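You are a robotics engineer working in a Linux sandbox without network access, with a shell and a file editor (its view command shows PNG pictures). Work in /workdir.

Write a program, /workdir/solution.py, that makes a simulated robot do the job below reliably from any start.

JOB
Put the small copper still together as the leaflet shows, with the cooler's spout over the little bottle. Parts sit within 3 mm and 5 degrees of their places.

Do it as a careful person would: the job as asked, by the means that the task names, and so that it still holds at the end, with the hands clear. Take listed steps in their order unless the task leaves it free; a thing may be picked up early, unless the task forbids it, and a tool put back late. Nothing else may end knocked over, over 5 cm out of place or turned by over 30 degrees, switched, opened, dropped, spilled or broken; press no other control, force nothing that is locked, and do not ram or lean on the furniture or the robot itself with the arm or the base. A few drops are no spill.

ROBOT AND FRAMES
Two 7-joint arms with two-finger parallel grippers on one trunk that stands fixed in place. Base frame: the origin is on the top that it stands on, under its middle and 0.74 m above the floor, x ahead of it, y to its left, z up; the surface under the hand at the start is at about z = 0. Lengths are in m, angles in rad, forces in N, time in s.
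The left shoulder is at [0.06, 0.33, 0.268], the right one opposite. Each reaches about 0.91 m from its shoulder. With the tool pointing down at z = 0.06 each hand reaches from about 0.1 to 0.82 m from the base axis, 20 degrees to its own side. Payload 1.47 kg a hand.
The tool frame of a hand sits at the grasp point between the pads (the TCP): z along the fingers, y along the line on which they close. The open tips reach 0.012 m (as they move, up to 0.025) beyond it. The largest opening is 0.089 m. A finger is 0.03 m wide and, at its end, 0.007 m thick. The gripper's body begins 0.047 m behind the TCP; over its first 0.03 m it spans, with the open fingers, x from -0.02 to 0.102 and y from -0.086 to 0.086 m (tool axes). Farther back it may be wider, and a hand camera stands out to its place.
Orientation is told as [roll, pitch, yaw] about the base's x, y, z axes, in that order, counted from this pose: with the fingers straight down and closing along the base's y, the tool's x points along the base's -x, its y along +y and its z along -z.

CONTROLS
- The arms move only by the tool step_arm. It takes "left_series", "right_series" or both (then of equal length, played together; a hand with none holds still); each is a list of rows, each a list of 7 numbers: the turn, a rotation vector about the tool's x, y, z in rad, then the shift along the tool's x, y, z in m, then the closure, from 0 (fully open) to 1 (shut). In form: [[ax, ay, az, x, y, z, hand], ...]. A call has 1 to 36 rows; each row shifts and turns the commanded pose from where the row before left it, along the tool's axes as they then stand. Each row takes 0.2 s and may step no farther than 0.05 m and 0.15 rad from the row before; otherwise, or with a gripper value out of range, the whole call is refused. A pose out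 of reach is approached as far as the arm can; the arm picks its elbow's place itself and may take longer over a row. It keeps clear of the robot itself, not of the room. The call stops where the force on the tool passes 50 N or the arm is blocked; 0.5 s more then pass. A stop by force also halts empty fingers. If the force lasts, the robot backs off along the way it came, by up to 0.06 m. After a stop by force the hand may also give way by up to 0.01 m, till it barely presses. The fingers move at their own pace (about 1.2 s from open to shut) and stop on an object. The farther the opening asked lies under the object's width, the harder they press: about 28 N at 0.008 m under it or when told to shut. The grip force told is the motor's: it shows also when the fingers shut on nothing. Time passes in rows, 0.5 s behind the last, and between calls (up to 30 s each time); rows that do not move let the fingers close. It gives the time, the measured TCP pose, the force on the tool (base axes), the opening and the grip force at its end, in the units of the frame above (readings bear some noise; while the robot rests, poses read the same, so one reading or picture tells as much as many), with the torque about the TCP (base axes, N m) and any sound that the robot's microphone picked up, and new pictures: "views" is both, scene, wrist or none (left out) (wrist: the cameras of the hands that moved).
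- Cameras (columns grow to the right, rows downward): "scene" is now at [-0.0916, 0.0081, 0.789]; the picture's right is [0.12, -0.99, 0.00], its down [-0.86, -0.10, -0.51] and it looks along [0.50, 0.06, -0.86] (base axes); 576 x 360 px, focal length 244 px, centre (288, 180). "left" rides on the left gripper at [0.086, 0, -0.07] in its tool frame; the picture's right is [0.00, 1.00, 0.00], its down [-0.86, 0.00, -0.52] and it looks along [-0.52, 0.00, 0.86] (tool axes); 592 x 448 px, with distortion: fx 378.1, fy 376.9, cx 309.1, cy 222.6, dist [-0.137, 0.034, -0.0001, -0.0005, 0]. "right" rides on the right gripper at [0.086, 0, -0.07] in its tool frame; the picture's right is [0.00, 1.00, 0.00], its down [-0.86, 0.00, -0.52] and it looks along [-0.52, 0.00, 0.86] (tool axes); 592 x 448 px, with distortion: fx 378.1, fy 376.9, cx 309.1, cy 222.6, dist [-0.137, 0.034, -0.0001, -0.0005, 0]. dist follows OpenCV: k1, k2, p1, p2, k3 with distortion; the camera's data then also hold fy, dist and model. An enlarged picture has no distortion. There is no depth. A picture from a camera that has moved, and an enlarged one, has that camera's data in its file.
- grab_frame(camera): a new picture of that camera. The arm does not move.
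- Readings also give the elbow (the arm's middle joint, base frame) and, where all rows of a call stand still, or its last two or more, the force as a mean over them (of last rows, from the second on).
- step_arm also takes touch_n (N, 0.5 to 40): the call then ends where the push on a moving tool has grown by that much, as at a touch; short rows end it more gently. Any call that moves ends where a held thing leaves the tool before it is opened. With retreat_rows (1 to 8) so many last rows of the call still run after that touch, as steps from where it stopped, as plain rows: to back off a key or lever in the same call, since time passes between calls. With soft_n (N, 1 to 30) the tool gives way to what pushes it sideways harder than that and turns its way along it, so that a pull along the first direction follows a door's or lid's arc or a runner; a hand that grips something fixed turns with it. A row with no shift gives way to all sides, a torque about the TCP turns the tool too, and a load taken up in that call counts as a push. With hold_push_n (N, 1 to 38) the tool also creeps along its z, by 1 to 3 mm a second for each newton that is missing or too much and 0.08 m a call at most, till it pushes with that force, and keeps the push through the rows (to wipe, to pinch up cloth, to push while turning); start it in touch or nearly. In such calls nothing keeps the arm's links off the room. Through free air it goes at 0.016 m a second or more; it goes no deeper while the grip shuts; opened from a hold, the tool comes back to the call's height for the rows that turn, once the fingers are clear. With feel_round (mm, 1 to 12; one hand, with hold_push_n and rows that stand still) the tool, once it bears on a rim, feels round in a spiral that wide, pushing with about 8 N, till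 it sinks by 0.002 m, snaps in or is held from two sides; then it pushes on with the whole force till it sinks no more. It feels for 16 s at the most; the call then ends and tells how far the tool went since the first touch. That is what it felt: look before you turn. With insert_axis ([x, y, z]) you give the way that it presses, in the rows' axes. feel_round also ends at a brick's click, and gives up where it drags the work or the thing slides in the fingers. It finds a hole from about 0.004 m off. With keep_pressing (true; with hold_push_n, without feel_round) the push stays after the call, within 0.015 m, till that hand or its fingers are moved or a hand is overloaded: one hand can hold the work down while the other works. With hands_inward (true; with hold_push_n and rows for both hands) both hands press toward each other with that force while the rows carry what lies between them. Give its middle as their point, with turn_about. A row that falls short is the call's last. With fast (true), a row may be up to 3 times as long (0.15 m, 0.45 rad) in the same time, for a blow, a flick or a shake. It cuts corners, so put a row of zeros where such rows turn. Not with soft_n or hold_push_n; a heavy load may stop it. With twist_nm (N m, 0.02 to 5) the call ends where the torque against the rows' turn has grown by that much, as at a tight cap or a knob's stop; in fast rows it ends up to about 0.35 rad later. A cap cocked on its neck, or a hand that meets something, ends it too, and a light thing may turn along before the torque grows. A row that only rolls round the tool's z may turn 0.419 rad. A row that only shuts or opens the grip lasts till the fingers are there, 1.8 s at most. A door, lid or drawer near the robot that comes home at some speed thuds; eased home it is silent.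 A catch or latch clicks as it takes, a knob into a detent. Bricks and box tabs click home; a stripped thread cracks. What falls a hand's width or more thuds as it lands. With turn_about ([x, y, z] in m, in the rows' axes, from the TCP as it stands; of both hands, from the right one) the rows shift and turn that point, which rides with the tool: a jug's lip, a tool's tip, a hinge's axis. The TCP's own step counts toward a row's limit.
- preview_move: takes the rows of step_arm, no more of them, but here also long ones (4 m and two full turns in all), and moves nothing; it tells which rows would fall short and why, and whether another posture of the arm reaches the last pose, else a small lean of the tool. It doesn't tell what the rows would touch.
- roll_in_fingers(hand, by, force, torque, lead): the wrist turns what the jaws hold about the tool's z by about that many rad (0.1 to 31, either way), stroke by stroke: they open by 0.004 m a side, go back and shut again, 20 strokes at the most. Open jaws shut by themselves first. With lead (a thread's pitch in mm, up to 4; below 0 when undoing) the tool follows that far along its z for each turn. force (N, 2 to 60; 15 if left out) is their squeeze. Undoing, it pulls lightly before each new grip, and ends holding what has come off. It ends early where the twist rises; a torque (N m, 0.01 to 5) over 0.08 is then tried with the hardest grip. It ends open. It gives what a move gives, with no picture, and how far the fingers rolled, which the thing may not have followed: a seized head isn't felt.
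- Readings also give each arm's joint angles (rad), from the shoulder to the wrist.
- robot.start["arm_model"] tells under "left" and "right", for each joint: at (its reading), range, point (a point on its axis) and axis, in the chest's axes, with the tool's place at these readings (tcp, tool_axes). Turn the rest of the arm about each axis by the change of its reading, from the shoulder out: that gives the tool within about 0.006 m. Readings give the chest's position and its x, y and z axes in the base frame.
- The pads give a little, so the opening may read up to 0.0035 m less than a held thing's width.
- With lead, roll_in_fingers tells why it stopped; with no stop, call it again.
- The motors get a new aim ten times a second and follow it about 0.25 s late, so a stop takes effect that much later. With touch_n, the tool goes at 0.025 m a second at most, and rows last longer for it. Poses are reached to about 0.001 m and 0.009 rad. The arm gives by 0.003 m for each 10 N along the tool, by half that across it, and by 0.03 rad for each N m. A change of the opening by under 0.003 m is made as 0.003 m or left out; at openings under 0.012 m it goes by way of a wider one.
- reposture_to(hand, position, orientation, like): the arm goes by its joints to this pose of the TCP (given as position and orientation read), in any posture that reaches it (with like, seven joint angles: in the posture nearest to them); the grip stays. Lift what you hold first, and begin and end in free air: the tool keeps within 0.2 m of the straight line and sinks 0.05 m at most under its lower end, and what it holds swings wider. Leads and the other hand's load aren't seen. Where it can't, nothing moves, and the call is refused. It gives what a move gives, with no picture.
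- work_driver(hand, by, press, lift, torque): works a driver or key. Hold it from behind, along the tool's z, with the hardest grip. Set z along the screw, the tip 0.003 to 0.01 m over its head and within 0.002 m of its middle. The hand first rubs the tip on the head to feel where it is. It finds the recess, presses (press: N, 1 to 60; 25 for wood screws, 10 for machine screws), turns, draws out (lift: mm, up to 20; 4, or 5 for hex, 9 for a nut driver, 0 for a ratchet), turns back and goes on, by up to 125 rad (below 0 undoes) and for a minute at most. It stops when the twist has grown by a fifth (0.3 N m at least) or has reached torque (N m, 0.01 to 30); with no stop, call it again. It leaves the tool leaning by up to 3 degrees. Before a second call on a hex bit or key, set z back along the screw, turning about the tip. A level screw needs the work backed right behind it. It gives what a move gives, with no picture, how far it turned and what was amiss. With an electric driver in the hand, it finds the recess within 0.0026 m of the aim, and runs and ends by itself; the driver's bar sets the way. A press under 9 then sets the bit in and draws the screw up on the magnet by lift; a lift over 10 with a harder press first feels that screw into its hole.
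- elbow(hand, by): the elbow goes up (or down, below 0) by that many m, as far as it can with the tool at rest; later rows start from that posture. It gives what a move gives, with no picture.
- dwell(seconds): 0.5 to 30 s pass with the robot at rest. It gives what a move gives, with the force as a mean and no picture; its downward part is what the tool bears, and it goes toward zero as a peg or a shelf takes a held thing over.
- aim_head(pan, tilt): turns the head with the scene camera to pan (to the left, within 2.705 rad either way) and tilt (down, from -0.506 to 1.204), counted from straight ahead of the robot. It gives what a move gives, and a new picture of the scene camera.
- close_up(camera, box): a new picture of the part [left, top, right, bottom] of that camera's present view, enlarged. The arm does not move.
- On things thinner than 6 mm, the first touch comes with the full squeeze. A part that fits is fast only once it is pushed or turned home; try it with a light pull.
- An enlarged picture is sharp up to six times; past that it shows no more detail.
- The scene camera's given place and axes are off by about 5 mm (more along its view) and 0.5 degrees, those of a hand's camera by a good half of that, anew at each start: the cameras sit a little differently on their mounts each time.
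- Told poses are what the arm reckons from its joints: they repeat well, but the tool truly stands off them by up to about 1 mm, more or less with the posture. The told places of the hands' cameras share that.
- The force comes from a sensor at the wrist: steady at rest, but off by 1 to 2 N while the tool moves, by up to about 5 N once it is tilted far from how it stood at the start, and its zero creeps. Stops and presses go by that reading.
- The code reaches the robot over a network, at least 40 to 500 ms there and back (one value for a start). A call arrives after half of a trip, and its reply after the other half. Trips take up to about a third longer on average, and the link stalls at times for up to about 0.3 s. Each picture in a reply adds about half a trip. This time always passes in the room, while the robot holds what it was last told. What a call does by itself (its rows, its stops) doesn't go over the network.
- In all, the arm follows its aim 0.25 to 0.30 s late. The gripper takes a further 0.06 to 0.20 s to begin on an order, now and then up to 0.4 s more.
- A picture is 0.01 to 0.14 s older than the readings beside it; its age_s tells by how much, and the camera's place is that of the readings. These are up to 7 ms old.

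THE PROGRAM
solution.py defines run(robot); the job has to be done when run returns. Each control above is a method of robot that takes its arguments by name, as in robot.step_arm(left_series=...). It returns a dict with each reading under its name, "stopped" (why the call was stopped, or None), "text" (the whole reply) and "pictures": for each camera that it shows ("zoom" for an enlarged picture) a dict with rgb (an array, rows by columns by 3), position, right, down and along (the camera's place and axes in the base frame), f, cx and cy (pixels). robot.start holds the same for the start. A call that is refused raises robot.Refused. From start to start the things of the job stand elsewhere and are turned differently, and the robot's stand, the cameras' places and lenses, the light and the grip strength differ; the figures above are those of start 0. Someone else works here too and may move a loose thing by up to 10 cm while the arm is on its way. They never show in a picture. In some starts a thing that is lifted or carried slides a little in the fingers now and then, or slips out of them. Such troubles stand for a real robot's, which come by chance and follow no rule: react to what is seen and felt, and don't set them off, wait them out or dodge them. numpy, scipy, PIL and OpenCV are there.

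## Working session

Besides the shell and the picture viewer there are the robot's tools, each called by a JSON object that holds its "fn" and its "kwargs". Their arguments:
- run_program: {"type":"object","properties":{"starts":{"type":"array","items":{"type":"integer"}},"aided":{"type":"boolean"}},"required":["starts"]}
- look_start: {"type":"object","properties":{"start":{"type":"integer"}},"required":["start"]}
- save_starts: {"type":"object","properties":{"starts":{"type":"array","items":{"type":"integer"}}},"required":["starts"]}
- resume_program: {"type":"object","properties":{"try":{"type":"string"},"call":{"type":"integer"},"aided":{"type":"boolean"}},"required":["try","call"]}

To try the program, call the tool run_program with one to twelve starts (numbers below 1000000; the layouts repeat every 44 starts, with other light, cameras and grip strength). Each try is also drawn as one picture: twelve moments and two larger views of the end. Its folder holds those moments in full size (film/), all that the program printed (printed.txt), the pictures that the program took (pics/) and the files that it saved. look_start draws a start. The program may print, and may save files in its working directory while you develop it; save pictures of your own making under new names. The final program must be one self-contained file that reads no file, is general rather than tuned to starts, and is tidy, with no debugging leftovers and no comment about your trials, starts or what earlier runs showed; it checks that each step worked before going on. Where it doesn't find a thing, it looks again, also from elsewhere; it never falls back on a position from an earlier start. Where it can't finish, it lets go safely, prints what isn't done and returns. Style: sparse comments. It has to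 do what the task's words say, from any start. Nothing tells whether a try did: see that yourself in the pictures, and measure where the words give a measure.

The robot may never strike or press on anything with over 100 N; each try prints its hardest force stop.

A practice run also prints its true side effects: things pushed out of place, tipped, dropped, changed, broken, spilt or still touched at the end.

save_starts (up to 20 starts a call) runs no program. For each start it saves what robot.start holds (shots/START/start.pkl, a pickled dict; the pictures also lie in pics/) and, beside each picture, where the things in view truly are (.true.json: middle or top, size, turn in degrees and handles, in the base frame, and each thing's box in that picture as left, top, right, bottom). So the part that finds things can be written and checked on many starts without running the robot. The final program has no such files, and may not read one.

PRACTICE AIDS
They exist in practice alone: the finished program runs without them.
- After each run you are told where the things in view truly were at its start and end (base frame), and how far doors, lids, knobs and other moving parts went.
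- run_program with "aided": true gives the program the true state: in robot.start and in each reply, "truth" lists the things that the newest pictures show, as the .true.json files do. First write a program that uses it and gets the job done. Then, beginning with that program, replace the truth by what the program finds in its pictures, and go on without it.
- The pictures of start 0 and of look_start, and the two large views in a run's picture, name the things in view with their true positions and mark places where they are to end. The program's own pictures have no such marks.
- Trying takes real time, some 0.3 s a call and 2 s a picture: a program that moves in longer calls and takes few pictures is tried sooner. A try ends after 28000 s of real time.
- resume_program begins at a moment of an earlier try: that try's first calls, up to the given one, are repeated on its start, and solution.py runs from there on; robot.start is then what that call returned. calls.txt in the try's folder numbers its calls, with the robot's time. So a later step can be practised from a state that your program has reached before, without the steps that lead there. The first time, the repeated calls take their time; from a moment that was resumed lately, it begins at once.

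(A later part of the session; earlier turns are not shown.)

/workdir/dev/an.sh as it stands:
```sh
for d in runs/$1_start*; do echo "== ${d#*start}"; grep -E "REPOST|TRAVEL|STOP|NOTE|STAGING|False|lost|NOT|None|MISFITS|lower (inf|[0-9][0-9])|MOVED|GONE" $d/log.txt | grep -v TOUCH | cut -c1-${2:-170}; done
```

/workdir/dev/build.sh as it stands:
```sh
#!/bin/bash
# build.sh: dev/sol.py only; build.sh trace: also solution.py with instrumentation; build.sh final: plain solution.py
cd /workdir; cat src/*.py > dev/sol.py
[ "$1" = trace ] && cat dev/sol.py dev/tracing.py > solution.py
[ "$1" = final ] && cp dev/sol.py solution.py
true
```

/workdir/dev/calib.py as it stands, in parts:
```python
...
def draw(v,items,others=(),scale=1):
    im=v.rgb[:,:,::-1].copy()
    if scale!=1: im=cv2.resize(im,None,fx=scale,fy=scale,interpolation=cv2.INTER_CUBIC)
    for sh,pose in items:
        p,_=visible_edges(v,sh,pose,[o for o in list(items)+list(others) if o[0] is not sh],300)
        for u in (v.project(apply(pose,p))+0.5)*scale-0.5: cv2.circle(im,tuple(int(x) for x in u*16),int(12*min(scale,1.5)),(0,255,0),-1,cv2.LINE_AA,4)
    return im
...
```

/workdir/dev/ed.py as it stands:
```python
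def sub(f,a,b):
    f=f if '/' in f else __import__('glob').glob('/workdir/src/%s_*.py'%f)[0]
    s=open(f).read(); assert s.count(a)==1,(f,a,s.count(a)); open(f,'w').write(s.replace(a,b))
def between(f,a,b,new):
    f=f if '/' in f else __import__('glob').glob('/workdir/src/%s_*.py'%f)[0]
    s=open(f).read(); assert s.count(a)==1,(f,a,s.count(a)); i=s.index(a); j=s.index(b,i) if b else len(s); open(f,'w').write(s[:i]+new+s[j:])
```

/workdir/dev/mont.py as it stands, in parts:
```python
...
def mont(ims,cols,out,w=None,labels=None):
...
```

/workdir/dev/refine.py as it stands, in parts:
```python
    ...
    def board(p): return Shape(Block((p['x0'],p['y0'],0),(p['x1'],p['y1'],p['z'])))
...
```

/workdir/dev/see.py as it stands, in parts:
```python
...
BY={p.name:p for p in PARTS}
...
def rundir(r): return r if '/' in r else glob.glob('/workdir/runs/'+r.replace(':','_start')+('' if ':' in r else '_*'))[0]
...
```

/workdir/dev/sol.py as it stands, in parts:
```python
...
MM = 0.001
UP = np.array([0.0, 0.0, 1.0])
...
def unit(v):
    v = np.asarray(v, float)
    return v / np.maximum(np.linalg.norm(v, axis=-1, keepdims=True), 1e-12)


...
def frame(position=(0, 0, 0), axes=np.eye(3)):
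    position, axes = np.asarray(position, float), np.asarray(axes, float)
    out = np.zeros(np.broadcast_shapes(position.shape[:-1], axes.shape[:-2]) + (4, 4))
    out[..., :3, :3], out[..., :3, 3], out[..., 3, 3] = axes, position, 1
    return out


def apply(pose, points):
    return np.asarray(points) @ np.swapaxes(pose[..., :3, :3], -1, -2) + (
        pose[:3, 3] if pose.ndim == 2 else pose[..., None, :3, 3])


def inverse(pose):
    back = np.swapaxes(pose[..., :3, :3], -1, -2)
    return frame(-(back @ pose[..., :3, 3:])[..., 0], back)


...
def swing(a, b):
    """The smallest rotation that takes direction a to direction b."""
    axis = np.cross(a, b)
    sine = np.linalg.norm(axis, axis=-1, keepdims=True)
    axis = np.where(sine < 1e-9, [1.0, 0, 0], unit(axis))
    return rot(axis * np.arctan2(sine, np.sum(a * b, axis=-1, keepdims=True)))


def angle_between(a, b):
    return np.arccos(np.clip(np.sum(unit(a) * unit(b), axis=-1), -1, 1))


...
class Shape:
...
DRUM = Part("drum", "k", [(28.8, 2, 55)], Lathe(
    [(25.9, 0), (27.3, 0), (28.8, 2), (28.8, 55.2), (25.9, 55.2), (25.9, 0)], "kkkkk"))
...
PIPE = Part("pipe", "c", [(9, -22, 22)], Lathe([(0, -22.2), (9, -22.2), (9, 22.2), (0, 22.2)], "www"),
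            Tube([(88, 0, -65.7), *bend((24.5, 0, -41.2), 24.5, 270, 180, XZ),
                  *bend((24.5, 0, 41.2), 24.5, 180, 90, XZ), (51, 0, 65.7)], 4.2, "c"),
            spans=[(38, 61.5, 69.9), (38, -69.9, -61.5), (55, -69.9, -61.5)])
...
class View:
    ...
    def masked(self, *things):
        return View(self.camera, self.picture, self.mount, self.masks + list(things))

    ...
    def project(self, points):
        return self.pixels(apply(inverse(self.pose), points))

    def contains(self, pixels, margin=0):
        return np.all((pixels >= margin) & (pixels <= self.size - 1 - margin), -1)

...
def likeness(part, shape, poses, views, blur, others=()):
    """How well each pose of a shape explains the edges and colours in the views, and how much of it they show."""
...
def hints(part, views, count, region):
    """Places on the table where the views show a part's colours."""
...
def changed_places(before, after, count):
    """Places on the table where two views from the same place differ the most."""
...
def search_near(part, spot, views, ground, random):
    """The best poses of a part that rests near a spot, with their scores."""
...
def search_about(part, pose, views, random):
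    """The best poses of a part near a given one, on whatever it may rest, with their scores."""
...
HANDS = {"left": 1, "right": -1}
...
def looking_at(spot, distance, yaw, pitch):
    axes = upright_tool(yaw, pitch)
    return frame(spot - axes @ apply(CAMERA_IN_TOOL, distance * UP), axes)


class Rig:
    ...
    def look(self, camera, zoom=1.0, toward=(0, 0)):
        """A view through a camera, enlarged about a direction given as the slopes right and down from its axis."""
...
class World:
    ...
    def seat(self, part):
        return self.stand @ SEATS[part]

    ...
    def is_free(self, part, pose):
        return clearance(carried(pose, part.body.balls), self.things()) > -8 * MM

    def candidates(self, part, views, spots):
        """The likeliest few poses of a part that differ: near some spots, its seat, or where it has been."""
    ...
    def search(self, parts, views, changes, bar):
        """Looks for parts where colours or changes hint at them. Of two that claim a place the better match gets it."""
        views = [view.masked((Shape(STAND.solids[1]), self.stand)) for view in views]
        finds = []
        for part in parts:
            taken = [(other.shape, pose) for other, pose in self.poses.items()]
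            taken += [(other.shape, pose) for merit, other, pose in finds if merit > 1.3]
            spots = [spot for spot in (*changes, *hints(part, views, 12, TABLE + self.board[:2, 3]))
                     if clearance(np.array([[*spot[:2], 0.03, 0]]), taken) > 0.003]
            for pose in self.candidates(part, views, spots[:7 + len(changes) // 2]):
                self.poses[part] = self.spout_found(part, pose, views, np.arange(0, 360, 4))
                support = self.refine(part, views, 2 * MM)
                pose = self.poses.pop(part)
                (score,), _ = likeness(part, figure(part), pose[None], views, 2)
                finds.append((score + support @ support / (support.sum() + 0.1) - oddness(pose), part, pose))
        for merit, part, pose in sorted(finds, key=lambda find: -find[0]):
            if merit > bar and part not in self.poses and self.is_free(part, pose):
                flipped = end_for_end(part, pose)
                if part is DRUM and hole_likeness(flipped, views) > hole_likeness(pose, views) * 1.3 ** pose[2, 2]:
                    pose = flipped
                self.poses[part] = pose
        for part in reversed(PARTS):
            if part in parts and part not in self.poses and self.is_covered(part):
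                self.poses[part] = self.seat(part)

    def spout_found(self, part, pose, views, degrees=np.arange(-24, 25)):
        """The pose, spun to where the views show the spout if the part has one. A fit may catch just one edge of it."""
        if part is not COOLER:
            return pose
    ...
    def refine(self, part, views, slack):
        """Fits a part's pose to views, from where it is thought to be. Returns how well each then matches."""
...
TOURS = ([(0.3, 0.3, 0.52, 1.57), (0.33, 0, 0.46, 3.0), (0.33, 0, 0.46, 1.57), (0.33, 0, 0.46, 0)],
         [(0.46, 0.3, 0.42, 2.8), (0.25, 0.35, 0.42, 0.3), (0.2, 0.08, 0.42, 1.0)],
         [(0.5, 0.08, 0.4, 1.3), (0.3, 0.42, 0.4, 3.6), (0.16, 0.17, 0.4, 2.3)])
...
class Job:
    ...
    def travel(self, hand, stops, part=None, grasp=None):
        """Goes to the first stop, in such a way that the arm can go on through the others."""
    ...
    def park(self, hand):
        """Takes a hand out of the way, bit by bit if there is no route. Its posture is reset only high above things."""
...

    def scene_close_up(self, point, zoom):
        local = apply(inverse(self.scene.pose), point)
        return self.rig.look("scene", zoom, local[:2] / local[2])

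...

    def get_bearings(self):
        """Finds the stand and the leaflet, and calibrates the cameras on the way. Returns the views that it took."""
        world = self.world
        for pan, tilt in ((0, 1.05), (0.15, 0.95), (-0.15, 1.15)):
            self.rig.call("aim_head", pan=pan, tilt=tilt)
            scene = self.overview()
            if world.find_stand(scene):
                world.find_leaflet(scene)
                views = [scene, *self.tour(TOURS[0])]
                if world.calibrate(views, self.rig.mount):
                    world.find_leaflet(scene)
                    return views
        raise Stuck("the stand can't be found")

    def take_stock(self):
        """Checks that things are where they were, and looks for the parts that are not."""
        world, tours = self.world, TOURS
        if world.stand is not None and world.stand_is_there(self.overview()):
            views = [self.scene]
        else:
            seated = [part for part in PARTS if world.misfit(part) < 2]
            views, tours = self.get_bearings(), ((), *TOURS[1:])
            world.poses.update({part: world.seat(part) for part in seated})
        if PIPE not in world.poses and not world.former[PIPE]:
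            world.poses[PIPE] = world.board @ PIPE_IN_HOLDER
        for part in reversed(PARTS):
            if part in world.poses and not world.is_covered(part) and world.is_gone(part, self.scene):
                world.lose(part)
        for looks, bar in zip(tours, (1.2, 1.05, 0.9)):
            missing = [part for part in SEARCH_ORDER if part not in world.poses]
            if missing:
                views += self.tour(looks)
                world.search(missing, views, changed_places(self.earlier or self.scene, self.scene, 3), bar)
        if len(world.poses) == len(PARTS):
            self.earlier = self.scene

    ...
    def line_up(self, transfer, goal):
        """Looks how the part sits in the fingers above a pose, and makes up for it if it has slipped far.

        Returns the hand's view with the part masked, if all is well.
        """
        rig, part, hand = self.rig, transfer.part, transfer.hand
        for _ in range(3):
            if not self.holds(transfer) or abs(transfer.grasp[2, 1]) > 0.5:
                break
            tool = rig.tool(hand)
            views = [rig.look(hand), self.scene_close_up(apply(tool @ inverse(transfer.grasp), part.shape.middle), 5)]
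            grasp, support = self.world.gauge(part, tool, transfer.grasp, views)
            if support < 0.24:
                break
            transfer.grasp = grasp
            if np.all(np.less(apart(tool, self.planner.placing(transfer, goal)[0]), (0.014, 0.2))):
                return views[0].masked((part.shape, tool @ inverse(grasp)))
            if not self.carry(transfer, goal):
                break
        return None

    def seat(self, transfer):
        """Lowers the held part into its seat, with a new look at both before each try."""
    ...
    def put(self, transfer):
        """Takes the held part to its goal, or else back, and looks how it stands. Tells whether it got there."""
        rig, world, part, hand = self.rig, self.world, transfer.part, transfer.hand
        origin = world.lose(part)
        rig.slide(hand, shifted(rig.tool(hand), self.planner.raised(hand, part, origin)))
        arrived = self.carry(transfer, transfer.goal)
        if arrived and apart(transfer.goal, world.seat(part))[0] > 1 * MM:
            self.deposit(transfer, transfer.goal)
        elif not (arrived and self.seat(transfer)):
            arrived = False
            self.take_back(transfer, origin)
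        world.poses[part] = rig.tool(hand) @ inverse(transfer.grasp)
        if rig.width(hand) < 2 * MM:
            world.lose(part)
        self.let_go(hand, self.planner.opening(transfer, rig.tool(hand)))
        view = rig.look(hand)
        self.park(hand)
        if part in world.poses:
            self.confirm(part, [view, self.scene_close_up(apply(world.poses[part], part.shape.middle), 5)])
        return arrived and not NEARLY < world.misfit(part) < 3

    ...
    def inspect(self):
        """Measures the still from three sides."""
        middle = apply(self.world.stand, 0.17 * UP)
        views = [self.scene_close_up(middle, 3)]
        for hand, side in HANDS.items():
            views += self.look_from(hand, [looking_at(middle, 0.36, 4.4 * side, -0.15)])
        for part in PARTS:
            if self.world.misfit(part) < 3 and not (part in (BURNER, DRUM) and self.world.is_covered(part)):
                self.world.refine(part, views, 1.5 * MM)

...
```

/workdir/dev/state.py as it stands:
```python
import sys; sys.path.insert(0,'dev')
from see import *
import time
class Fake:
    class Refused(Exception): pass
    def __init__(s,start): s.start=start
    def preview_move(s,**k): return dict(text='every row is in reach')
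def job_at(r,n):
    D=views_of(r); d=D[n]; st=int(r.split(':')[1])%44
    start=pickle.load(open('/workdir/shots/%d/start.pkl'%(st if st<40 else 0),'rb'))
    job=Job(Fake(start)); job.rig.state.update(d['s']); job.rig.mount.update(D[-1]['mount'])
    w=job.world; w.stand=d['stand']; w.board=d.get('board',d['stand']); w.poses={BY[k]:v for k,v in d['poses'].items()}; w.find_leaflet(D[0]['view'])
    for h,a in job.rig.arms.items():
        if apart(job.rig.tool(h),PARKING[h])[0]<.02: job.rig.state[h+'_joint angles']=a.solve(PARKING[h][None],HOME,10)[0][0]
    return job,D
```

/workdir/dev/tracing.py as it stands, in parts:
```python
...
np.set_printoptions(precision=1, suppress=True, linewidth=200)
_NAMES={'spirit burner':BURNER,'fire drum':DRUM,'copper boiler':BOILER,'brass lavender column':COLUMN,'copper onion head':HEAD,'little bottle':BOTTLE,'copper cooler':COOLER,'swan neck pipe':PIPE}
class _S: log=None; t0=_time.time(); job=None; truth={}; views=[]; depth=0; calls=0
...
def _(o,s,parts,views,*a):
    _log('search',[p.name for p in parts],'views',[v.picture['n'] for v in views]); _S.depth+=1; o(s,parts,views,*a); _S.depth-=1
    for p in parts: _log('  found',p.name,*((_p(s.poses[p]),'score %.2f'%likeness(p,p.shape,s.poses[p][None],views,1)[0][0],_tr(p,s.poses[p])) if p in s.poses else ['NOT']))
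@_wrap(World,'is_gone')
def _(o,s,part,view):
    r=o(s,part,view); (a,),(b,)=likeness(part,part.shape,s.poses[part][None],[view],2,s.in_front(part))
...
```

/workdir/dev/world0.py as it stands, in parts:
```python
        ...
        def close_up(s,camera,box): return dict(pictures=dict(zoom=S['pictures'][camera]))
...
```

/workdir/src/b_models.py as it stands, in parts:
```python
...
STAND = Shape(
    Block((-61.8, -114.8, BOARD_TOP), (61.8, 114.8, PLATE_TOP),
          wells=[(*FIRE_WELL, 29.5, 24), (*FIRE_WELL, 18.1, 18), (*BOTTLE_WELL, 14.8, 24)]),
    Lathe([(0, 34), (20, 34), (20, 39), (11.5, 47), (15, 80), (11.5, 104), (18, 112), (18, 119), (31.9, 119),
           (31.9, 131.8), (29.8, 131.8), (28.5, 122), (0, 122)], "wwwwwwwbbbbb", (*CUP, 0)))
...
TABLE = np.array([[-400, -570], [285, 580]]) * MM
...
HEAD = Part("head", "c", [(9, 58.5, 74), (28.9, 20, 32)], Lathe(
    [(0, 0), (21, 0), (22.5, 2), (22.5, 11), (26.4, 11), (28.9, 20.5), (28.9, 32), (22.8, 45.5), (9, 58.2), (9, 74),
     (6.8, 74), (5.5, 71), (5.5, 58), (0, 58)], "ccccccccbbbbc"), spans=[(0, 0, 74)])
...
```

```bash
cd /workdir && export OMP_NUM_THREADS=1 OPENBLAS_NUM_THREADS=1 && cat > dev/replay.py <<'E'
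"""replay.py first|later runs...: repeats the logged searches with dev/sol.py and compares with the log and the truth"""
import sys,re; sys.path.insert(0,'dev')
from state import *
N={'burner':'spirit burner','drum':'fire drum','boiler':'copper boiler','column':'brass lavender column','head':'copper onion head','bottle':'little bottle','cooler':'copper cooler','pipe':'swan neck pipe'}
for r in sys.argv[2:]:
    lines=open(rundir(r)+'/log.txt').read().split('\n'); k=0
    for i,l in enumerate(lines):
        m=re.search(r"search (\[.*\]) views (\[.*\])",l)
        if not m: continue
        k+=1; names,ns=eval(m.group(1)),eval(m.group(2))
        if (k==1)!=(sys.argv[1]=='first') or k>5: continue
        job,D=job_at(r,ns[-1]); w=job.world; views=[D[n]['view'] for n in ns]; parts=[BY[n] for n in names]
        for p in parts: w.poses.pop(p,None)
        if k>1:
            for p in parts:
                old=[d['poses'][p.name] for d in D[:ns[0]+1] if p.name in d['poses']]
                w.former[p]=old[-1:]
        scenes=[n for n in range(ns[0]) if D[n]['cam']=='scene' and abs(D[n]['pic']['f']-D[ns[0]]['pic']['f'])<1 and len(D[n]['poses'])==8]
        ch=changed_places(D[scenes[-2] if len(scenes)>1 else ns[0]]['view'],views[0],3)
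        t=time.time(); w.search(parts,views,ch,1.2 if len(ns)<=9 else 1.05 if len(ns)<=15 else 0.9)
        out=[]
        for j,p in enumerate(parts):
            was=lines[i+1+j]; was='NOT' if 'NOT' in was else 'ok' if np.abs(np.array(re.search(r'err \[(.*?)\]',was).group(1).split(),float)).max()<5 else 'BAD'
            tr=D[ns[-1]]['truth'][N[p.name]]
            if p in w.poses:
                e=np.abs(apply(w.poses[p],p.shape.middle)-tr['centre']).max()*1e3; dt=np.degrees(angle_between(w.poses[p][:3,2],UP))-tr.get('tilt',0)
                now='ok' if e<5 and (abs(dt)<10 or p in(DRUM,PIPE)) else 'BAD(%.0f,%.0f)'%(e,dt)
            else: now='NOT'
            out.append('%s:%s'%(p.name,now) if now==was else '%s:%s->%s'%(p.name,was,now))
        print(r,k,len(ns),'%.0fs'%(time.time()-t),*[o for o in out if not o.endswith(':ok')] or ['all ok'],flush=True)
E
(python3 dev/replay.py later 038:103 032:56 032:58 032:60 032:61 032:64 032:66 032:88 033:76 033:78 > /tmp/r1.txt 2>&1 &
python3 dev/replay.py later 036:101 036:104 036:90 036:95 037:100 038:106 038:108 038:111 038:112 038:113 > /tmp/r2.txt 2>&1; wait); cat /tmp/r1.txt /tmp/r2.txt
```

```text
038:103 2 9 8s all ok
038:103 3 9 6s head:NOT
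038:103 4 15 11s head:NOT->BAD(19,-77)
038:103 5 21 10s head:BAD->BAD(15,-74)
032:56 2 9 7s all ok
032:58 2 9 5s all ok
032:60 2 9 7s all ok
032:61 2 9 7s all ok
032:64 2 9 6s all ok
032:66 2 15 4s all ok
032:66 3 9 5s all ok
032:88 2 9 5s all ok
033:76 2 9 6s all ok
033:78 2 9 7s all ok
036:101 2 9 31s drum:NOT->ok boiler:NOT->ok column:NOT->ok head:NOT->ok burner:NOT->ok
036:101 3 15 42s all ok
036:104 2 9 5s all ok
036:90 2 9 8s all ok
036:90 3 9 9s all ok
036:90 4 9 7s all ok
036:90 5 9 7s all ok
036:95 2 9 6s all ok
036:95 3 9 6s all ok
037:100 2 9 5s all ok
037:100 3 9 9s all ok
038:106 2 9 5s all ok
038:106 3 9 5s all ok
038:108 2 9 8s all ok
038:111 2 9 6s all ok
038:111 3 9 3s all ok
038:112 2 9 5s all ok
038:113 2 15 6s all ok
038:113 3 9 6s all ok
```

```bash
cd /workdir && export OMP_NUM_THREADS=1 OPENBLAS_NUM_THREADS=1 && cat > /tmp/t4.py <<'E'
import sys; sys.path.insert(0,'/workdir/dev')
from state import *
for last in (60,66,72):
    job,D=job_at('038:103',last); w=job.world; part=HEAD; w.poses.pop(part,None)
    views=[D[n]['view'].masked((Shape(STAND.solids[1]),w.stand)) for n in range(52,last+1)]
    c0=np.array([.609,.457,.024])
    g=frame(c0,swing(UP,unit([-.75,.5,-.42])))@frame(-part.shape.middle)
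    print('== true-ish',likeness(part,part.shape,g[None],views,2),likeness(part,part.shape,g[None],views,4))
    h=hints(part,views,12,TABLE+w.board[:2,3]); h=h[np.linalg.norm(h[:,:2]-c0[:2],axis=1)<.08]; print(h*1e3)
    for spot in h:
        for s,p in search_near(part,spot,views,w.ground,w.random): print(' near %.2f'%s,apply(p,part.shape.middle)*1e3,p[:3,2],w.is_free(part,p))
    for p in w.candidates(part,views,h)+[search_about(part,g,views,w.random)[0][1]]:
        w.poses[part]=p; sup=w.refine(part,views,2*MM); q=w.poses.pop(part)
        print(' cand',apply(q,part.shape.middle)*1e3,q[:3,2],'%.2f %.2f'%(likeness(part,part.shape,q[None],views,2)[0][0],sup@sup/(sup.sum()+.1)),np.round(sup[sup>0]*100),w.is_free(part,q))
E
python3 /tmp/t4.py
```

```text
== true-ish (array([0.7]), array([3.4])) (array([0.8]), array([3.4]))
[[635.4 449.4  20. ]]
 near 0.72 [624.6 458.7  24. ] [ 0.6  0.7 -0.4] True
 near 0.67 [615.2 441.9  41.8] [-0.  -0.6  0.8] True
 near 0.64 [621.2 454.4  41.4] [0.3 0.1 1. ] True
 near 0.63 [606.5 454.4  29.5] [-1.   0.3  0.1] True
 cand [623.3 459.2  21.8] [ 0.5  0.7 -0.5] 0.80 0.26 [34. 28. 27. 21.] True
 cand [614.2 439.7  41.4] [ 0.  -0.7  0.7] 0.76 0.31 [37. 29. 32. 33.] True
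 cand [623.5 444.6  37.9] [ 0.4 -0.5  0.8] 0.73 0.26 [27. 21. 29. 35.] True
 cand [623.3 444.9  38.3] [ 0.5 -0.4  0.7] 0.74 0.28 [27. 19. 28. 39.] True
 cand [609.2 458.3  24.5] [-0.8  0.5 -0.2] 0.75 0.36 [43. 30. 37. 42.] True
== true-ish (array([0.7]), array([4.8])) (array([0.9]), array([4.8]))
[[635.4 449.4  20. ]]
 near 0.70 [626.1 460.9  23.9] [ 0.5  0.7 -0.4] True
 near 0.67 [614.8 440.5  41.1] [-0.1 -0.7  0.7] True
 near 0.64 [614.2 447.4  41.5] [-0.1 -0.3  1. ] True
 near 0.62 [607.2 454.7  29.3] [-1.   0.3  0. ] True
 cand [624.7 459.8  21.2] [ 0.5  0.7 -0.5] 0.80 0.24 [34. 27. 26. 19. 16. 17.] True
 cand [616.3 441.3  37.7] [-0.  -0.7  0.7] 0.77 0.29 [38. 28. 35. 30. 23. 19.] True
 cand [622.3 442.5  39.1] [ 0.4 -0.6  0.7] 0.74 0.25 [27. 22. 30. 36. 23. 13.] True
 cand [615.1 448.6  40. ] [-0.1 -0.2  1. ] 0.75 0.24 [32. 26. 27. 20. 25. 16.] True
 cand [609.4 457.1  25.3] [-0.7  0.6 -0.3] 0.73 0.34 [41. 30. 35. 38. 24. 39.] True
== true-ish (array([0.7]), array([5.2])) (array([0.9]), array([5.2]))
[[635.4 454.4  20. ]]
 near 0.70 [623.2 441.7  41.1] [ 0.4 -0.6  0.7] True
 near 0.69 [626.8 458.1  25.2] [ 0.6  0.6 -0.5] True
 near 0.65 [629.3 453.8  24.2] [ 0.8  0.4 -0.5] False
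 near 0.62 [619.1 451.8  38.4] [-0.  -0.1  1. ] True
 cand [624.1 459.5  21.9] [ 0.5  0.7 -0.5] 0.81 0.23 [35. 27. 27. 20. 16. 16. 19.] True
 cand [604.1 449.3  44.1] [-0.6  0.1  0.8] 0.78 0.27 [35. 18. 27. 39. 20. 23. 16.] True
 cand [616.6 443.9  39.5] [ 0.  -0.5  0.8] 0.79 0.27 [34. 24. 33. 31. 28. 17. 27.] True
 cand [608.5 446.8  34.5] [-0.7 -0.4  0.6] 0.75 0.30 [49. 29. 29. 28. 17. 20. 24.] True
 cand [609.1 456.9  25.9] [-0.7  0.6 -0.3] 0.73 0.33 [39. 32. 33. 37. 27. 41. 23.] True
```

```bash
cd /workdir && export OMP_NUM_THREADS=1 OPENBLAS_NUM_THREADS=1 && cat > /tmp/t5.py <<'E'
import sys; sys.path.insert(0,'/workdir/dev')
from state import *
job,D=job_at('038:103',72); w=job.world; part=HEAD; w.poses.pop(part,None)
ns=[52,53,56,61,67,62]
views=[D[n]['view'].masked((Shape(STAND.solids[1]),w.stand)) for n in ns]
c0=np.array([.609,.457,.024])
g=frame(c0,swing(UP,unit([-.75,.5,-.42])))@frame(-part.shape.middle)
w.poses[part]=g; sup=w.refine(part,views,2*MM); p=w.poses[part]
print(np.round(sup*100),apply(p,part.shape.middle)*1e3,p[:3,2]*100)
ims=[]
for v in views:
  for it in ([],[(part.shape,p)]):
    im=draw(v,it,scale=3); c=(v.project(c0)*3).astype(int); r=int(3*.055*v.f/np.linalg.norm(c0-v.eye))
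    ims.append(np.pad(im,((2*r,2*r),(2*r,2*r),(0,0)))[c[1]+r:c[1]+3*r,c[0]+r:c[0]+3*r].copy())
mont(ims[:8],4,'/tmp/a.png',350,['']*12)
E
python3 /tmp/t5.py
```

```text
[35. 36. 36. 40. 24. 40.] [609.1 455.9  24.9] [-71.9  54.7 -42.9]
```

View /tmp/a.png

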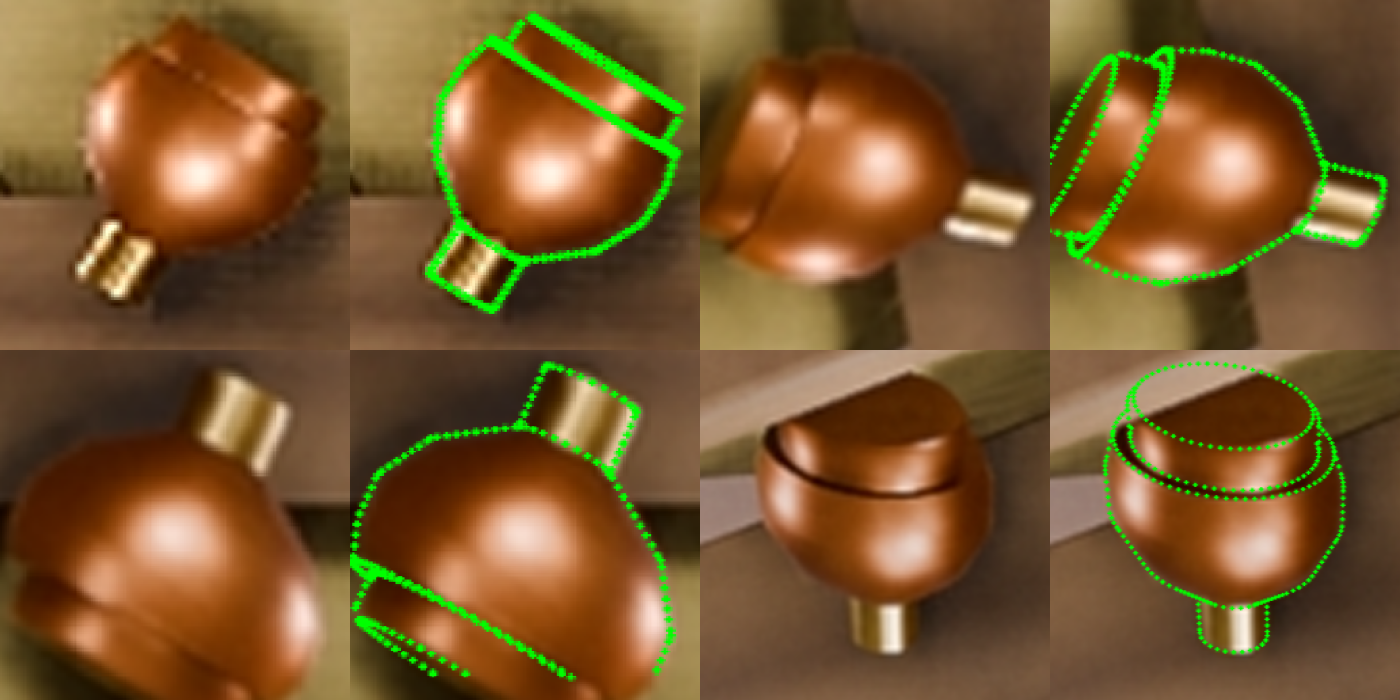

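```bash
cd /workdir && sed -n 196,214p runs/038_start103/log.txt | cut -c1-200; sed -n 183,192p runs/038_start103/calls.txt | cut -c1-150; bash dev/build.sh trace; export OMP_NUM_THREADS=1 OPENBLAS_NUM_THREADS=1; grep -n "stock" runs/038_start103/log.txt | head -12 | cut -c1-150
```

```text
1226 180     go l 2 {'touch_n': 12} (386 296 261) lean 36 to 106 cam -110 off [-0.7  0.4  0.5] mm [-0.  -0.1  0.1] deg F [0.4 1.7 0.1] w28.1 
1231 182     go l 15  (280 550 400) lean 0 to -180 cam -94 off [ 0.3 -0.3 -0.2] mm [ 0.   0.2 -0.1] deg F [-0.7  0.3  0.4] w28.1 
1231 182 PUT head False misfit inf lost
1236 184     go l 13  (300 237 419) lean 14 to 90 cam -90 off [ 0.  -0.3  0.1] mm [-0.2 -0.1 -0. ] deg F [-0.2  1.2  0.5] w28.1 
1242 186     go l 16  (396 55 361) lean 14 to 172 cam -8 off [ 0.8  0.5 -0.8] mm [0.3 0.1 0. ] deg F [-0.5  0.9  1. ] w28.1 
1248 188     go l 16  (330 -3 361) lean 14 to 90 cam -90 off [0.  0.1 0.4] mm [-0.2 -0.2  0.1] deg F [-0.1  1.1  0.1] w28.1 
1254 190     go l 17  (263 64 361) lean 14 to -0 cam 180 off [-0.   0.1 -0.4] mm [-0.1 -0.1  0.3] deg F [-0.8  0.3 -0.4] w28.1 
1261 192     go l 18  (280 550 400) lean 0 to -180 cam -94 off [ 2.2 -0.1  2. ] mm [ 0.3  0.3 -0.3] deg F [-0.7  0.3  0.3] w28.1 
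1261 192     reposture left [-0.4 -0.5 -0.2  2.  -0.1  1.6 -2.3]
1267 194     go r 14  (300 -194 419) lean 14 to -90 cam 90 off [-0.3 -0.5 -0.2] mm [ 0.  -0.1 -0.1] deg F [-0.1 -0.5  0.3] w88.8 
1272 196     ELBOW miss 24 room 60 [  36.9 -234.9  548.8] [-0.8 -0.3  1.5  1.7  0.1  1.2  0.6]
1272 196     go r 16  (396 74 361) lean 14 to -172 cam 8 off [-0.2  0.9  0. ] mm [ 0.1 -0.2  0.1] deg F [-0.1  0.1  0.1] w88.8 
1278 198     go r 16  (330 131 361) lean 14 to -90 cam 90 off [-0.   0.1 -0.1] mm [-0.1  0.1 -0.1] deg F [ 0.  -0.2  0.3] w88.8 
1283 200     go r 17  (263 64 361) lean 14 to -0 cam 180 off [0.  0.1 0.1] mm [ 0.   0.1 -0.1] deg F [ 0.4 -0.5 -0.3] w88.8 
1289 202     go r 21  (280 -550 400) lean 0 to -180 cam 94 off [ 0.9 -0.5 -0.2] mm [0.  0.  0.2] deg F [-0.2 -0.2  0.1] w88.8 
1289 202     reposture right [-2.1  1.3  2.5  1.9 -0.8  2.2 -1.4]
1294 203 search ['head'] views [52, 53, 54, 55, 56, 57, 58, 59, 60]
1301 203   found head NOT
1310 204     go l 15  (512 303 323) lean 14 to 160 cam -20 off [ 1.   1.1 -1. ] mm [0.1 0.2 0.2] deg F [-0.4  0.9  0.7] w28.1 
183 368.5 s preview_move
184 373.3 s step_arm
185 377.4 s reposture_to
186 391.0 s preview_move
187 391.1 s preview_move
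188 391.2 s preview_move
189 421.2 s preview_move
190 421.7 s preview_move
191 423.1 s step_arm
192 428.7 s step_arm
26: 253  25 stock pipe 0.95 | undone 8
49: 333  45 stock STAND 0.62 0.3 pipe 0.91 cool 1.09 bott 0.77 head 0.86 colu 1.14 boil 0.95 drum 1.00 burn 1.17 | undone 7
72: 434  65 stock STAND 0.62 0.4 pipe 0.91 cool 1.10 bott 0.77 head 0.86 colu 1.14 boil 0.96 drum 1.27 | undone 6
95: 511  85 stock STAND 0.61 0.5 pipe 0.91 cool 1.08 bott 0.78 head 0.85 colu 1.14 boil 1.14 | undone 5
119: 585 106 stock STAND 0.61 0.5 pipe 0.91 cool 1.08 bott 0.77 head 0.85 colu 0.98 | undone 4
155: 856 143 stock STAND 0.62 0.4 pipe 0.91 cool 1.08 bott 0.78 colu 0.99 | undone 4
179:1188 167 stock STAND 0.62 0.4 pipe 0.91 cool 1.07 bott 0.77 head 0.98 colu 0.99 | undone 4
236:1441 233 stock STAND 0.62 0.4 pipe 0.91 cool 1.07 bott 0.77 colu 0.99 | undone 4
278:1687 287 stock STAND 0.62 0.4 pipe 0.91 cool 1.08 bott 0.77 colu 1.00 | undone 4
315:1907 338 stock STAND 0.62 0.4 pipe 0.91 cool 1.07 bott 0.77 colu 0.99 | undone 4
353:2085 389 stock STAND 0.62 0.4 pipe 0.91 cool 1.07 bott 0.77 colu 1.00 | undone 4
```

```bash
cd /workdir && python3 - <<'E'
import sys; sys.path.insert(0,'dev')
from ed import *
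between('i','    def scene_close_up(self, point, zoom):','    def get_bearings','''    def close_up(self, view, point, zoom):
        """An enlarged view of a point, through a camera that hasn't moved since it took a view."""
        local = apply(inverse(view.pose), point)
        return self.rig.look(view.camera, zoom, local[:2] / local[2])

    def look_from(self, hand, poses, spots=()):
        views = []
        for pose in poses:
            if self.travel(hand, [pose]):
                view = self.rig.look(hand)
                views += [view] + [self.close_up(view, spot, 3) for spot in spots
                                   if view.contains(view.project(spot), 30)]
        self.park(hand)
        return views

    def tour(self, looks, spots=()):
        """Views from above the table, with enlarged ones of some spots."""
        middle, views = self.world.board[1, 3], [self.close_up(self.scene, spot, 5) for spot in spots]
        for hand, side in HANDS.items():
            views += self.look_from(hand, [looking_at([x, side * y + middle * (1 - y / 0.45), 0.01], distance,
                                                      side * yaw, 0.25) for x, y, distance, yaw in looks], spots)
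        return views

''')
sub('i','''        world, tours = self.world, TOURS
''','''        world, tours, doubtful = self.world, TOURS, ()
''')
sub('i','''                views += self.tour(looks)
                world.search(missing, views, changed_places(self.earlier or self.scene, self.scene, 3), bar)
''','''                views += self.tour(looks, doubtful)
                doubtful = world.search(missing, views, changed_places(self.earlier or self.scene, self.scene, 3), bar)
''')
sub('i','''            views = [rig.look(hand), self.scene_close_up(apply(tool @ inverse(transfer.grasp), part.shape.middle), 5)]
''','''            middle = apply(tool @ inverse(transfer.grasp), part.shape.middle)
            views = [rig.look(hand), self.close_up(self.scene, middle, 5)]
''')
sub('i','self.scene_close_up(apply(world.poses[part], part.shape.middle), 5)','self.close_up(self.scene, apply(world.poses[part], part.shape.middle), 5)')
sub('i','self.scene_close_up(middle, 3)','self.close_up(self.scene, middle, 3)')
sub('g','''        """Looks for parts where colours or changes hint at them. Of two that claim a place the better match gets it."""
''','''        """Looks for parts where colours or changes hint at them. Of two that claim a place the better match gets it.

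        Returns the likeliest place of each part that matches nowhere well enough.
        """
''')
sub('g','''        for merit, part, pose in sorted(finds, key=lambda find: -find[0]):
''','''        finds.sort(key=lambda find: -find[0])
        for merit, part, pose in finds:
''')
sub('g','''                self.poses[part] = self.seat(part)

    def spout_found''','''                self.poses[part] = self.seat(part)
        return list({part: apply(pose, part.shape.middle) for _, part, pose in reversed(finds)
                     if part not in self.poses and self.is_free(part, pose)}.values())

    def spout_found''')
sub('/workdir/dev/tracing.py','_S.depth+=1; o(s,parts,views,*a); _S.depth-=1','_S.depth+=1; r=o(s,parts,views,*a); _S.depth-=1')
sub('/workdir/dev/tracing.py',"if p in s.poses else ['NOT']))\n","if p in s.poses else ['NOT']))\n    return r\n")
E
bash dev/build.sh trace; awk 'length>120' dev/sol.py; grep -n scene_close_up dev/sol.py; python3 -c "import ast;ast.parse(open('solution.py').read())"; awk '{print}' runs/038_start103/calls.txt | grep -n -E "reposture_to|close_up" | awk -F: '$1>395 && $1<520' | tr '\n' ';'
```

```text
396:396 850.7 s close_up;399:399 854.4 s close_up;402:402 858.7 s close_up;405:405 862.9 s close_up;408:408 867.2 s close_up;411:411 872.9 s reposture_to;414:414 876.6 s close_up;417:417 880.7 s close_up;420:420 884.9 s close_up;423:423 889.3 s close_up;426:426 898.8 s reposture_to;429:429 909.2 s close_up;432:432 915.1 s close_up;435:435 918.6 s close_up;440:440 927.5 s close_up;443:443 933.4 s close_up;446:446 937.1 s close_up;451:451 957.1 s close_up;454:454 962.6 s close_up;457:457 966.6 s close_up;460:460 972.5 s reposture_to;463:463 977.6 s close_up;466:466 983.2 s close_up;469:469 987.2 s close_up;472:472 993.6 s reposture_to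;473:473 1002.4 s close_up;476:476 1006.0 s close_up;479:479 1010.1 s close_up;482:482 1014.2 s close_up;485:485 1018.5 s close_up;488:488 1024.2 s reposture_to;491:491 1027.8 s close_up;494:494 1031.9 s close_up;497:497 1036.1 s close_up;500:500 1040.4 s close_up;503:503 1049.7 s reposture_to;506:506 1058.8 s close_up;509:509 1064.8 s close_up;512:512 1068.2 s close_up;517:517 1077.0 s close_up;
```

```bash
cd /workdir && grep -v preview_move runs/038_start103/calls.txt | sed -n '176,186p'
```

```text
228 517.8 s step_arm
229 518.6 s step_arm
230 519.4 s step_arm
231 521.2 s step_arm
232 524.8 s step_arm
233 524.8 s close_up
235 528.8 s step_arm
236 528.8 s close_up
238 532.4 s step_arm
239 532.5 s close_up
241 536.5 s step_arm
```

{"fn": "resume_program", "kwargs": {"try": "038_start103", "call": 235, "aided": true}}

```text
start 103: the program ran to its end; ended at 2210 s after 846 calls; force stops 0; side effects: none; picture: runs/039_start103/film.png
truly, at the start (base frame, m): spirit burner middle [0.344, 0.256, 0.034], turned -127.0 degrees; fire drum middle [0.211, 0.392, 0.033], turned 2.0 degrees; copper boiler middle [0.515, 0.216, 0.048], turned -59.0 degrees; brass lavender column middle [0.429, 0.387, 0.038], turned -63.0 degrees; copper onion head middle [0.154, -0.018, 0.024], turned -81.0 degrees; little bottle middle [0.193, -0.193, 0.03], turned -32.0 degrees; copper cooler middle [0.313, -0.25, 0.06], turned -90.0 degrees; swan neck pipe middle [0.44, -0.185, 0.061], turned -90.0 degrees; still stand middle [0.355, 0.065, 0.072], turned -90.0 degrees; still leaflet middle [0.609, -0.233, 0.133], turned -92.0 degrees; still board middle [0.365, 0.065, 0.032], turned -90.0 degrees
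truly, at the end (base frame, m): spirit burner middle [0.361, 0.125, 0.04], turned -124.0 degrees; fire drum middle [0.36, 0.125, 0.052], turned 20.0 degrees; copper boiler middle [0.361, 0.124, 0.112], turned -40.0 degrees; brass lavender column middle [0.361, 0.124, 0.168], turned -61.0 degrees; copper onion head middle [0.609, 0.457, 0.024], turned 132.0 degrees; little bottle middle [0.193, -0.193, 0.03], turned -32.0 degrees; copper cooler middle [0.313, -0.25, 0.06], turned -90.0 degrees; swan neck pipe middle [0.44, -0.185, 0.061], turned -90.0 degrees
truly, parts that move: egg timer dial turns from 0 (shut) to 300 (open) degrees: 0 at the start, 0 to 0 on the way, 0 at the end; fruit cabinet fifth third drawer slides from 0 (shut) to 296 (open) mm: 0 at the start, 0 to 0 on the way, 0 at the end
Stopped: the column won't go into place. Not in place: column, head, bottle, cooler, pipe.
```

```bash
cd /workdir; grep -E "search|found|PLAN|stock|refine|PUT|calib" runs/039_start103/log.txt | cut -c1-200 | head -70
```

```text
  74  22 calibrate True 9 (355.6 64.2 -0.0) tilt 0.0 to 0 [0. 0. 0.] mm [0. 0. 0.] deg left [ 0.5 -0.5  1. ] mm [-0.   0.3 -0.1] deg right [-1.6  2.7 -4.7] mm [-0.1  0.1 -0.2] deg scene [ 5.7  3.  -0.
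  78  22 search ['bottle', 'drum', 'boiler', 'column', 'cooler', 'head', 'burner'] views [0, 1, 2, 3, 4, 5, 6, 7, 8]
 107  22   found bottle (193.4 -194.4 0.0) tilt 0.0 to -92 score 0.73  |err [ 0.4 -1.4  0. ] tilt 0 yaw -32.0
 107  22   found drum (61.1 546.0 24.1) tilt 66.1 to 131 score 0.81  |err [-315.3  440.2  -16.7] tilt 0 yaw 20.0
 107  22   found boiler NOT
 107  22   found column NOT
 107  22   found cooler (330.4 -251.3 12.0) tilt 0.0 to -167 score 0.83  |err [ 1.2 -1.3  0.1] tilt 0 yaw -90.0
 107  22   found head NOT
 107  22   found burner NOT
 184  47 search ['boiler', 'column', 'head', 'burner'] views [0, 1, 2, 3, 4, 5, 6, 7, 8, 9, 10, 11, 12, 13, 14, 15, 16, 17, 18, 19, 20, 21, 22, 23, 24, 25]
 227  47   found boiler (361.6 124.6 70.0) tilt 0.0 to 107 score 0.63  |err [ 1.6  0.6 -0.2] tilt 0 yaw -33.0
 227  47   found column NOT
 227  47   found head (635.9 437.2 38.3) tilt 115.7 to 143 score 0.71  |err [ 0.2  0.3 -1.8] tilt 115 yaw 132.0
 227  47   found burner NOT
 303  66 search ['column', 'burner'] views [0, 1, 2, 3, 4, 5, 6, 7, 8, 9, 10, 11, 12, 13, 14, 15, 16, 17, 18, 19, 20, 21, 22, 23, 24, 25, 26, 27, 28, 29, 30, 31, 32, 33, 34]
 327  66   found column NOT
 327  66   found burner NOT
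 327  66 stock pipe 0.91 | undone 7
 411  87 search ['column', 'burner'] views [35, 36, 37, 38, 39, 40, 41, 42, 43]
 422  87   found column NOT
 422  87   found burner NOT
 503 103 search ['column', 'burner'] views [35, 36, 37, 38, 39, 40, 41, 42, 43, 44, 45, 46, 47, 48, 49, 50, 51]
 519 103   found column NOT
 519 103   found burner NOT
 598 121 search ['column', 'burner'] views [35, 36, 37, 38, 39, 40, 41, 42, 43, 44, 45, 46, 47, 48, 49, 50, 51, 52, 53, 54, 55, 56, 57, 58, 59]
 618 121   found column NOT
 618 121   found burner (619.4 499.0 29.2) tilt 114.4 to 65 score 0.40  |err [266.8 392.  -19.8] tilt 0 yaw -124.0
 618 121 stock STAND 0.62 0.6 pipe 0.89 cool 1.06 bott 0.78 head 0.76 boil 0.80 | undone 7
 635 121 PLAN burner 17s l w53 c1.1 pick (362 125 153) lean 0 to 107 cam 33 place (356 319 95) lean 0 to -180 cam 30 STAGING boiler
 645 124   refine #60 boiler sup 0.35 0.46 (360.3 124.6 70.0) tilt 0.0 to 12 moved [-1.2 -0.   0. ] mm [-0. -0.  0.] deg  |err [ 0.3  0.6 -0.2] tilt 0 yaw -33.0
 701 141   refine #63 boiler sup 0.24 0.42 (355.8 318.6 12.0) tilt 0.0 to 174 moved [-0.8 -0.4  0.8] mm [-0.2  0.4  0. ] deg  |err [-0.2  0.6 -0.2] tilt 0 yaw -36.0
 701 141 PUT boiler True misfit 67.65 [ -4.3 194.4 -58. ] mm [-0.   0.   0.3] deg
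 759 162 search ['column'] views [65, 66, 67, 68, 69, 70, 71, 72, 73]
 762 162   found column NOT
 807 176 search ['column'] views [65, 66, 67, 68, 69, 70, 71, 72, 73, 74, 75, 76, 77, 78, 79]
 810 176   found column NOT
 864 192 search ['column'] views [65, 66, 67, 68, 69, 70, 71, 72, 73, 74, 75, 76, 77, 78, 79, 80, 81, 82, 83, 84, 85]
 869 192   found column NOT
 869 192 stock STAND 0.62 0.5 pipe 0.90 cool 1.09 bott 0.78 head 0.74 boil 0.82 drum 1.00 burn 0.71 | undone 8
 971 192 PLAN burner 101s None
1048 212 search ['column', 'burner'] views [86, 87, 88, 89, 90, 91, 92, 93, 94]
1055 212   found column NOT
1055 212   found burner NOT
1131 231 search ['column', 'burner'] views [86, 87, 88, 89, 90, 91, 92, 93, 94, 95, 96, 97, 98, 99, 100, 101, 102, 103, 104, 105]
1145 231   found column NOT
1145 231   found burner NOT
1226 248 search ['column', 'burner'] views [86, 87, 88, 89, 90, 91, 92, 93, 94, 95, 96, 97, 98, 99, 100, 101, 102, 103, 104, 105, 106, 107, 108, 109, 110, 111, 112]
1241 248   found column NOT
1243 248   found burner (360.9 124.3 18.0) tilt 0.0 to -67 score 0.42  |err [-0.1 -0.7 -0.3] tilt 0 yaw -124.0
1243 248 stock STAND 0.61 0.5 pipe 0.90 cool 1.07 bott 0.79 head 0.77 boil 0.82 drum 1.00 | undone 7
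1267 248 PLAN drum 24s l w58 c2.8 pick (35 578 47) lean 37 to 124 cam -41 place (363 127 71) lean 30 to 45 cam 45
1274 251   refine #113 drum sup 0.03 0.00 (58.4 545.8 24.1) tilt 66.1 to 131 moved [-2.7 -0.2  0. ] mm [-0.  -0.1  0.1] deg  |err [-318.   439.9  -16.7] tilt 0 yaw 20.0
1352 273 search ['drum', 'column'] views [114, 115, 116, 117, 118, 119, 120, 121, 122]
1364 273   found drum (360.1 124.6 24.0) tilt 0.0 to 172 score 0.81  |err [ 0.1 -0.4 -0.4] tilt 0 yaw 20.0
1364 273   found column NOT
1440 287 search ['column'] views [114, 115, 116, 117, 118, 119, 120, 121, 122, 123, 124, 125, 126, 127, 128]
1445 287   found column NOT
1531 303 search ['column'] views [114, 115, 116, 117, 118, 119, 120, 121, 122, 123, 124, 125, 126, 127, 128, 129, 130, 131, 132, 133, 134]
1537 303   found column NOT
1537 303 stock STAND 0.62 0.4 pipe 0.89 cool 1.08 bott 0.79 head 0.74 boil 0.84 burn 0.59 | undone 6
1545 303 PLAN boiler 8s l w53 c1.2 pick (356 319 95) lean 0 to 174 cam 30 place (360 124 153) lean 0 to -180 cam 30
1554 306   refine #135 boiler sup 0.32 0.35 (357.3 318.2 12.0) tilt 0.0 to -138 moved [ 1.5 -0.4  0. ] mm [ 0. -0.  0.] deg  |err [ 1.3  0.2 -0.2] tilt 0 yaw -36.0
1620 322   refine #138 boiler sup 0.34 0.45 (360.9 124.4 70.0) tilt 0.0 to -103 moved [0.6 0.1 0.5] mm [-0.1 -0.1  0. ] deg  |err [-0.1  0.4 -0.2] tilt 0 yaw -40.0
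1620 322 PUT boiler True misfit 0.27 [0.8 0.3 0. ] mm [-0.   0.   0.1] deg
1690 342 search ['column'] views [140, 141, 142, 143, 144, 145, 146, 147, 148]
1694 342   found column NOT
1750 356 search ['column'] views [140, 141, 142, 143, 144, 145, 146, 147, 148, 149, 150, 151, 152, 153, 154]
1756 356   found column NOT
1827 372 search ['column'] views [140, 141, 142, 143, 144, 145, 146, 147, 148, 149, 150, 151, 152, 153, 154, 155, 156, 157, 158, 159, 160]
1836 372   found column NOT
```

```bash
cd /workdir && export OMP_NUM_THREADS=1 OPENBLAS_NUM_THREADS=1
(timeout 420 python3 dev/replay.py first 038:103 038:105 038:106 038:108 038:109 038:111 038:112 038:113 032:66 032:56 032:58 032:60 > /tmp/r1.txt 2>&1 &
timeout 420 python3 dev/replay.py first 036:101 036:104 036:90 036:95 037:100 037:102 037:91 037:93 037:94 037:96 037:97 037:99 > /tmp/r2.txt 2>&1; wait); cat /tmp/r1.txt /tmp/r2.txt
```

```text
038:103 1 9 35s all ok
038:105 1 9 30s all ok
038:106 1 9 35s all ok
038:108 1 9 31s all ok
038:109 1 9 39s all ok
038:111 1 9 29s all ok
038:112 1 9 32s all ok
038:113 1 9 30s column:NOT
032:66 1 9 28s bottle:NOT
032:56 1 9 27s all ok
032:58 1 9 26s all ok
032:60 1 9 28s all ok
036:101 1 9 34s all ok
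036:104 1 9 30s all ok
036:90 1 9 31s all ok
036:95 1 9 41s all ok
037:100 1 9 31s all ok
037:102 1 9 33s all ok
037:91 1 9 30s all ok
037:93 1 9 32s all ok
037:94 1 9 26s all ok
037:96 1 9 27s all ok
037:97 1 9 25s all ok
037:99 1 9 30s all ok
```

```bash
cd /workdir && bash dev/build.sh final && awk 'length>120' solution.py; wc -l solution.py; python3 - <<'E'
import ast,re,collections
src=open('solution.py').read(); t=ast.parse(src)
loads=collections.Counter(); stores=set()
for n in ast.walk(t):
    if isinstance(n,ast.Name): (loads.update([n.id]) if isinstance(n.ctx,ast.Load) else stores.add(n.id))
    elif isinstance(n,ast.Attribute): (loads.update([n.attr]) if isinstance(n.ctx,ast.Load) else stores.add(n.attr))
    elif isinstance(n,(ast.FunctionDef,ast.ClassDef)): stores.add(n.name)
    elif isinstance(n,ast.arg): stores.add(n.arg)
    elif isinstance(n,ast.alias): stores.add(n.asname or n.name)
print('unused:',[s for s in stores if not loads[s]])
for f in ast.walk(t):
    if isinstance(f,ast.FunctionDef):
        L={n.id for n in ast.walk(f) if isinstance(n,ast.Name) and isinstance(n.ctx,ast.Load)}
        S={n.id for n in ast.walk(f) if isinstance(n,ast.Name) and isinstance(n.ctx,ast.Store)}|{a.arg for a in f.args.args}
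        if S-L-{'_','self'}: print(f.name,S-L)
print(re.findall(r'.*(?:open\(|truth|pickle|print\().*',src))
E
grep -n "#" solution.py | grep -v "^.*# ----" | cut -c1-140
```

```text
2015 solution.py
unused: ['__init__', 'run', '_', 'force']
edges {'_', 'eye'}
['        print("The still is assembled.")', '        print("Stopped: %s. Not in place: %s." % (reason, ", ".join(part.name for part in job.undone())))']
110:# Each gives its signed distance, balls (x, y, z, radius) that stand for it in collision checks, and its edges as
111:# seen from an eye: points, tangents and outward normals.
311:# Paints: c copper, b brass, k black, u blue, v lavender, w wood or anything else.
316:# The stand's frame lies on the table under its middle, with x along its short side, from the bottle to the cup.
329:# The leaflet stands like a tent. Its frame lies in the middle of its front foot.
333:# The robot's own fixed parts, in the base frame.
379:# The pipe's z runs along its handle toward the short leg, and its legs point along x.
1364:HEADROOM = 0.025  # for a part that slides down in the fingers on its way
1373:    grasp: np.ndarray  # the tool's pose in the part's frame
1704:# Rounds of looks for the left hand, mirrored for the right one: x and y looked at, distance and yaw.
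```

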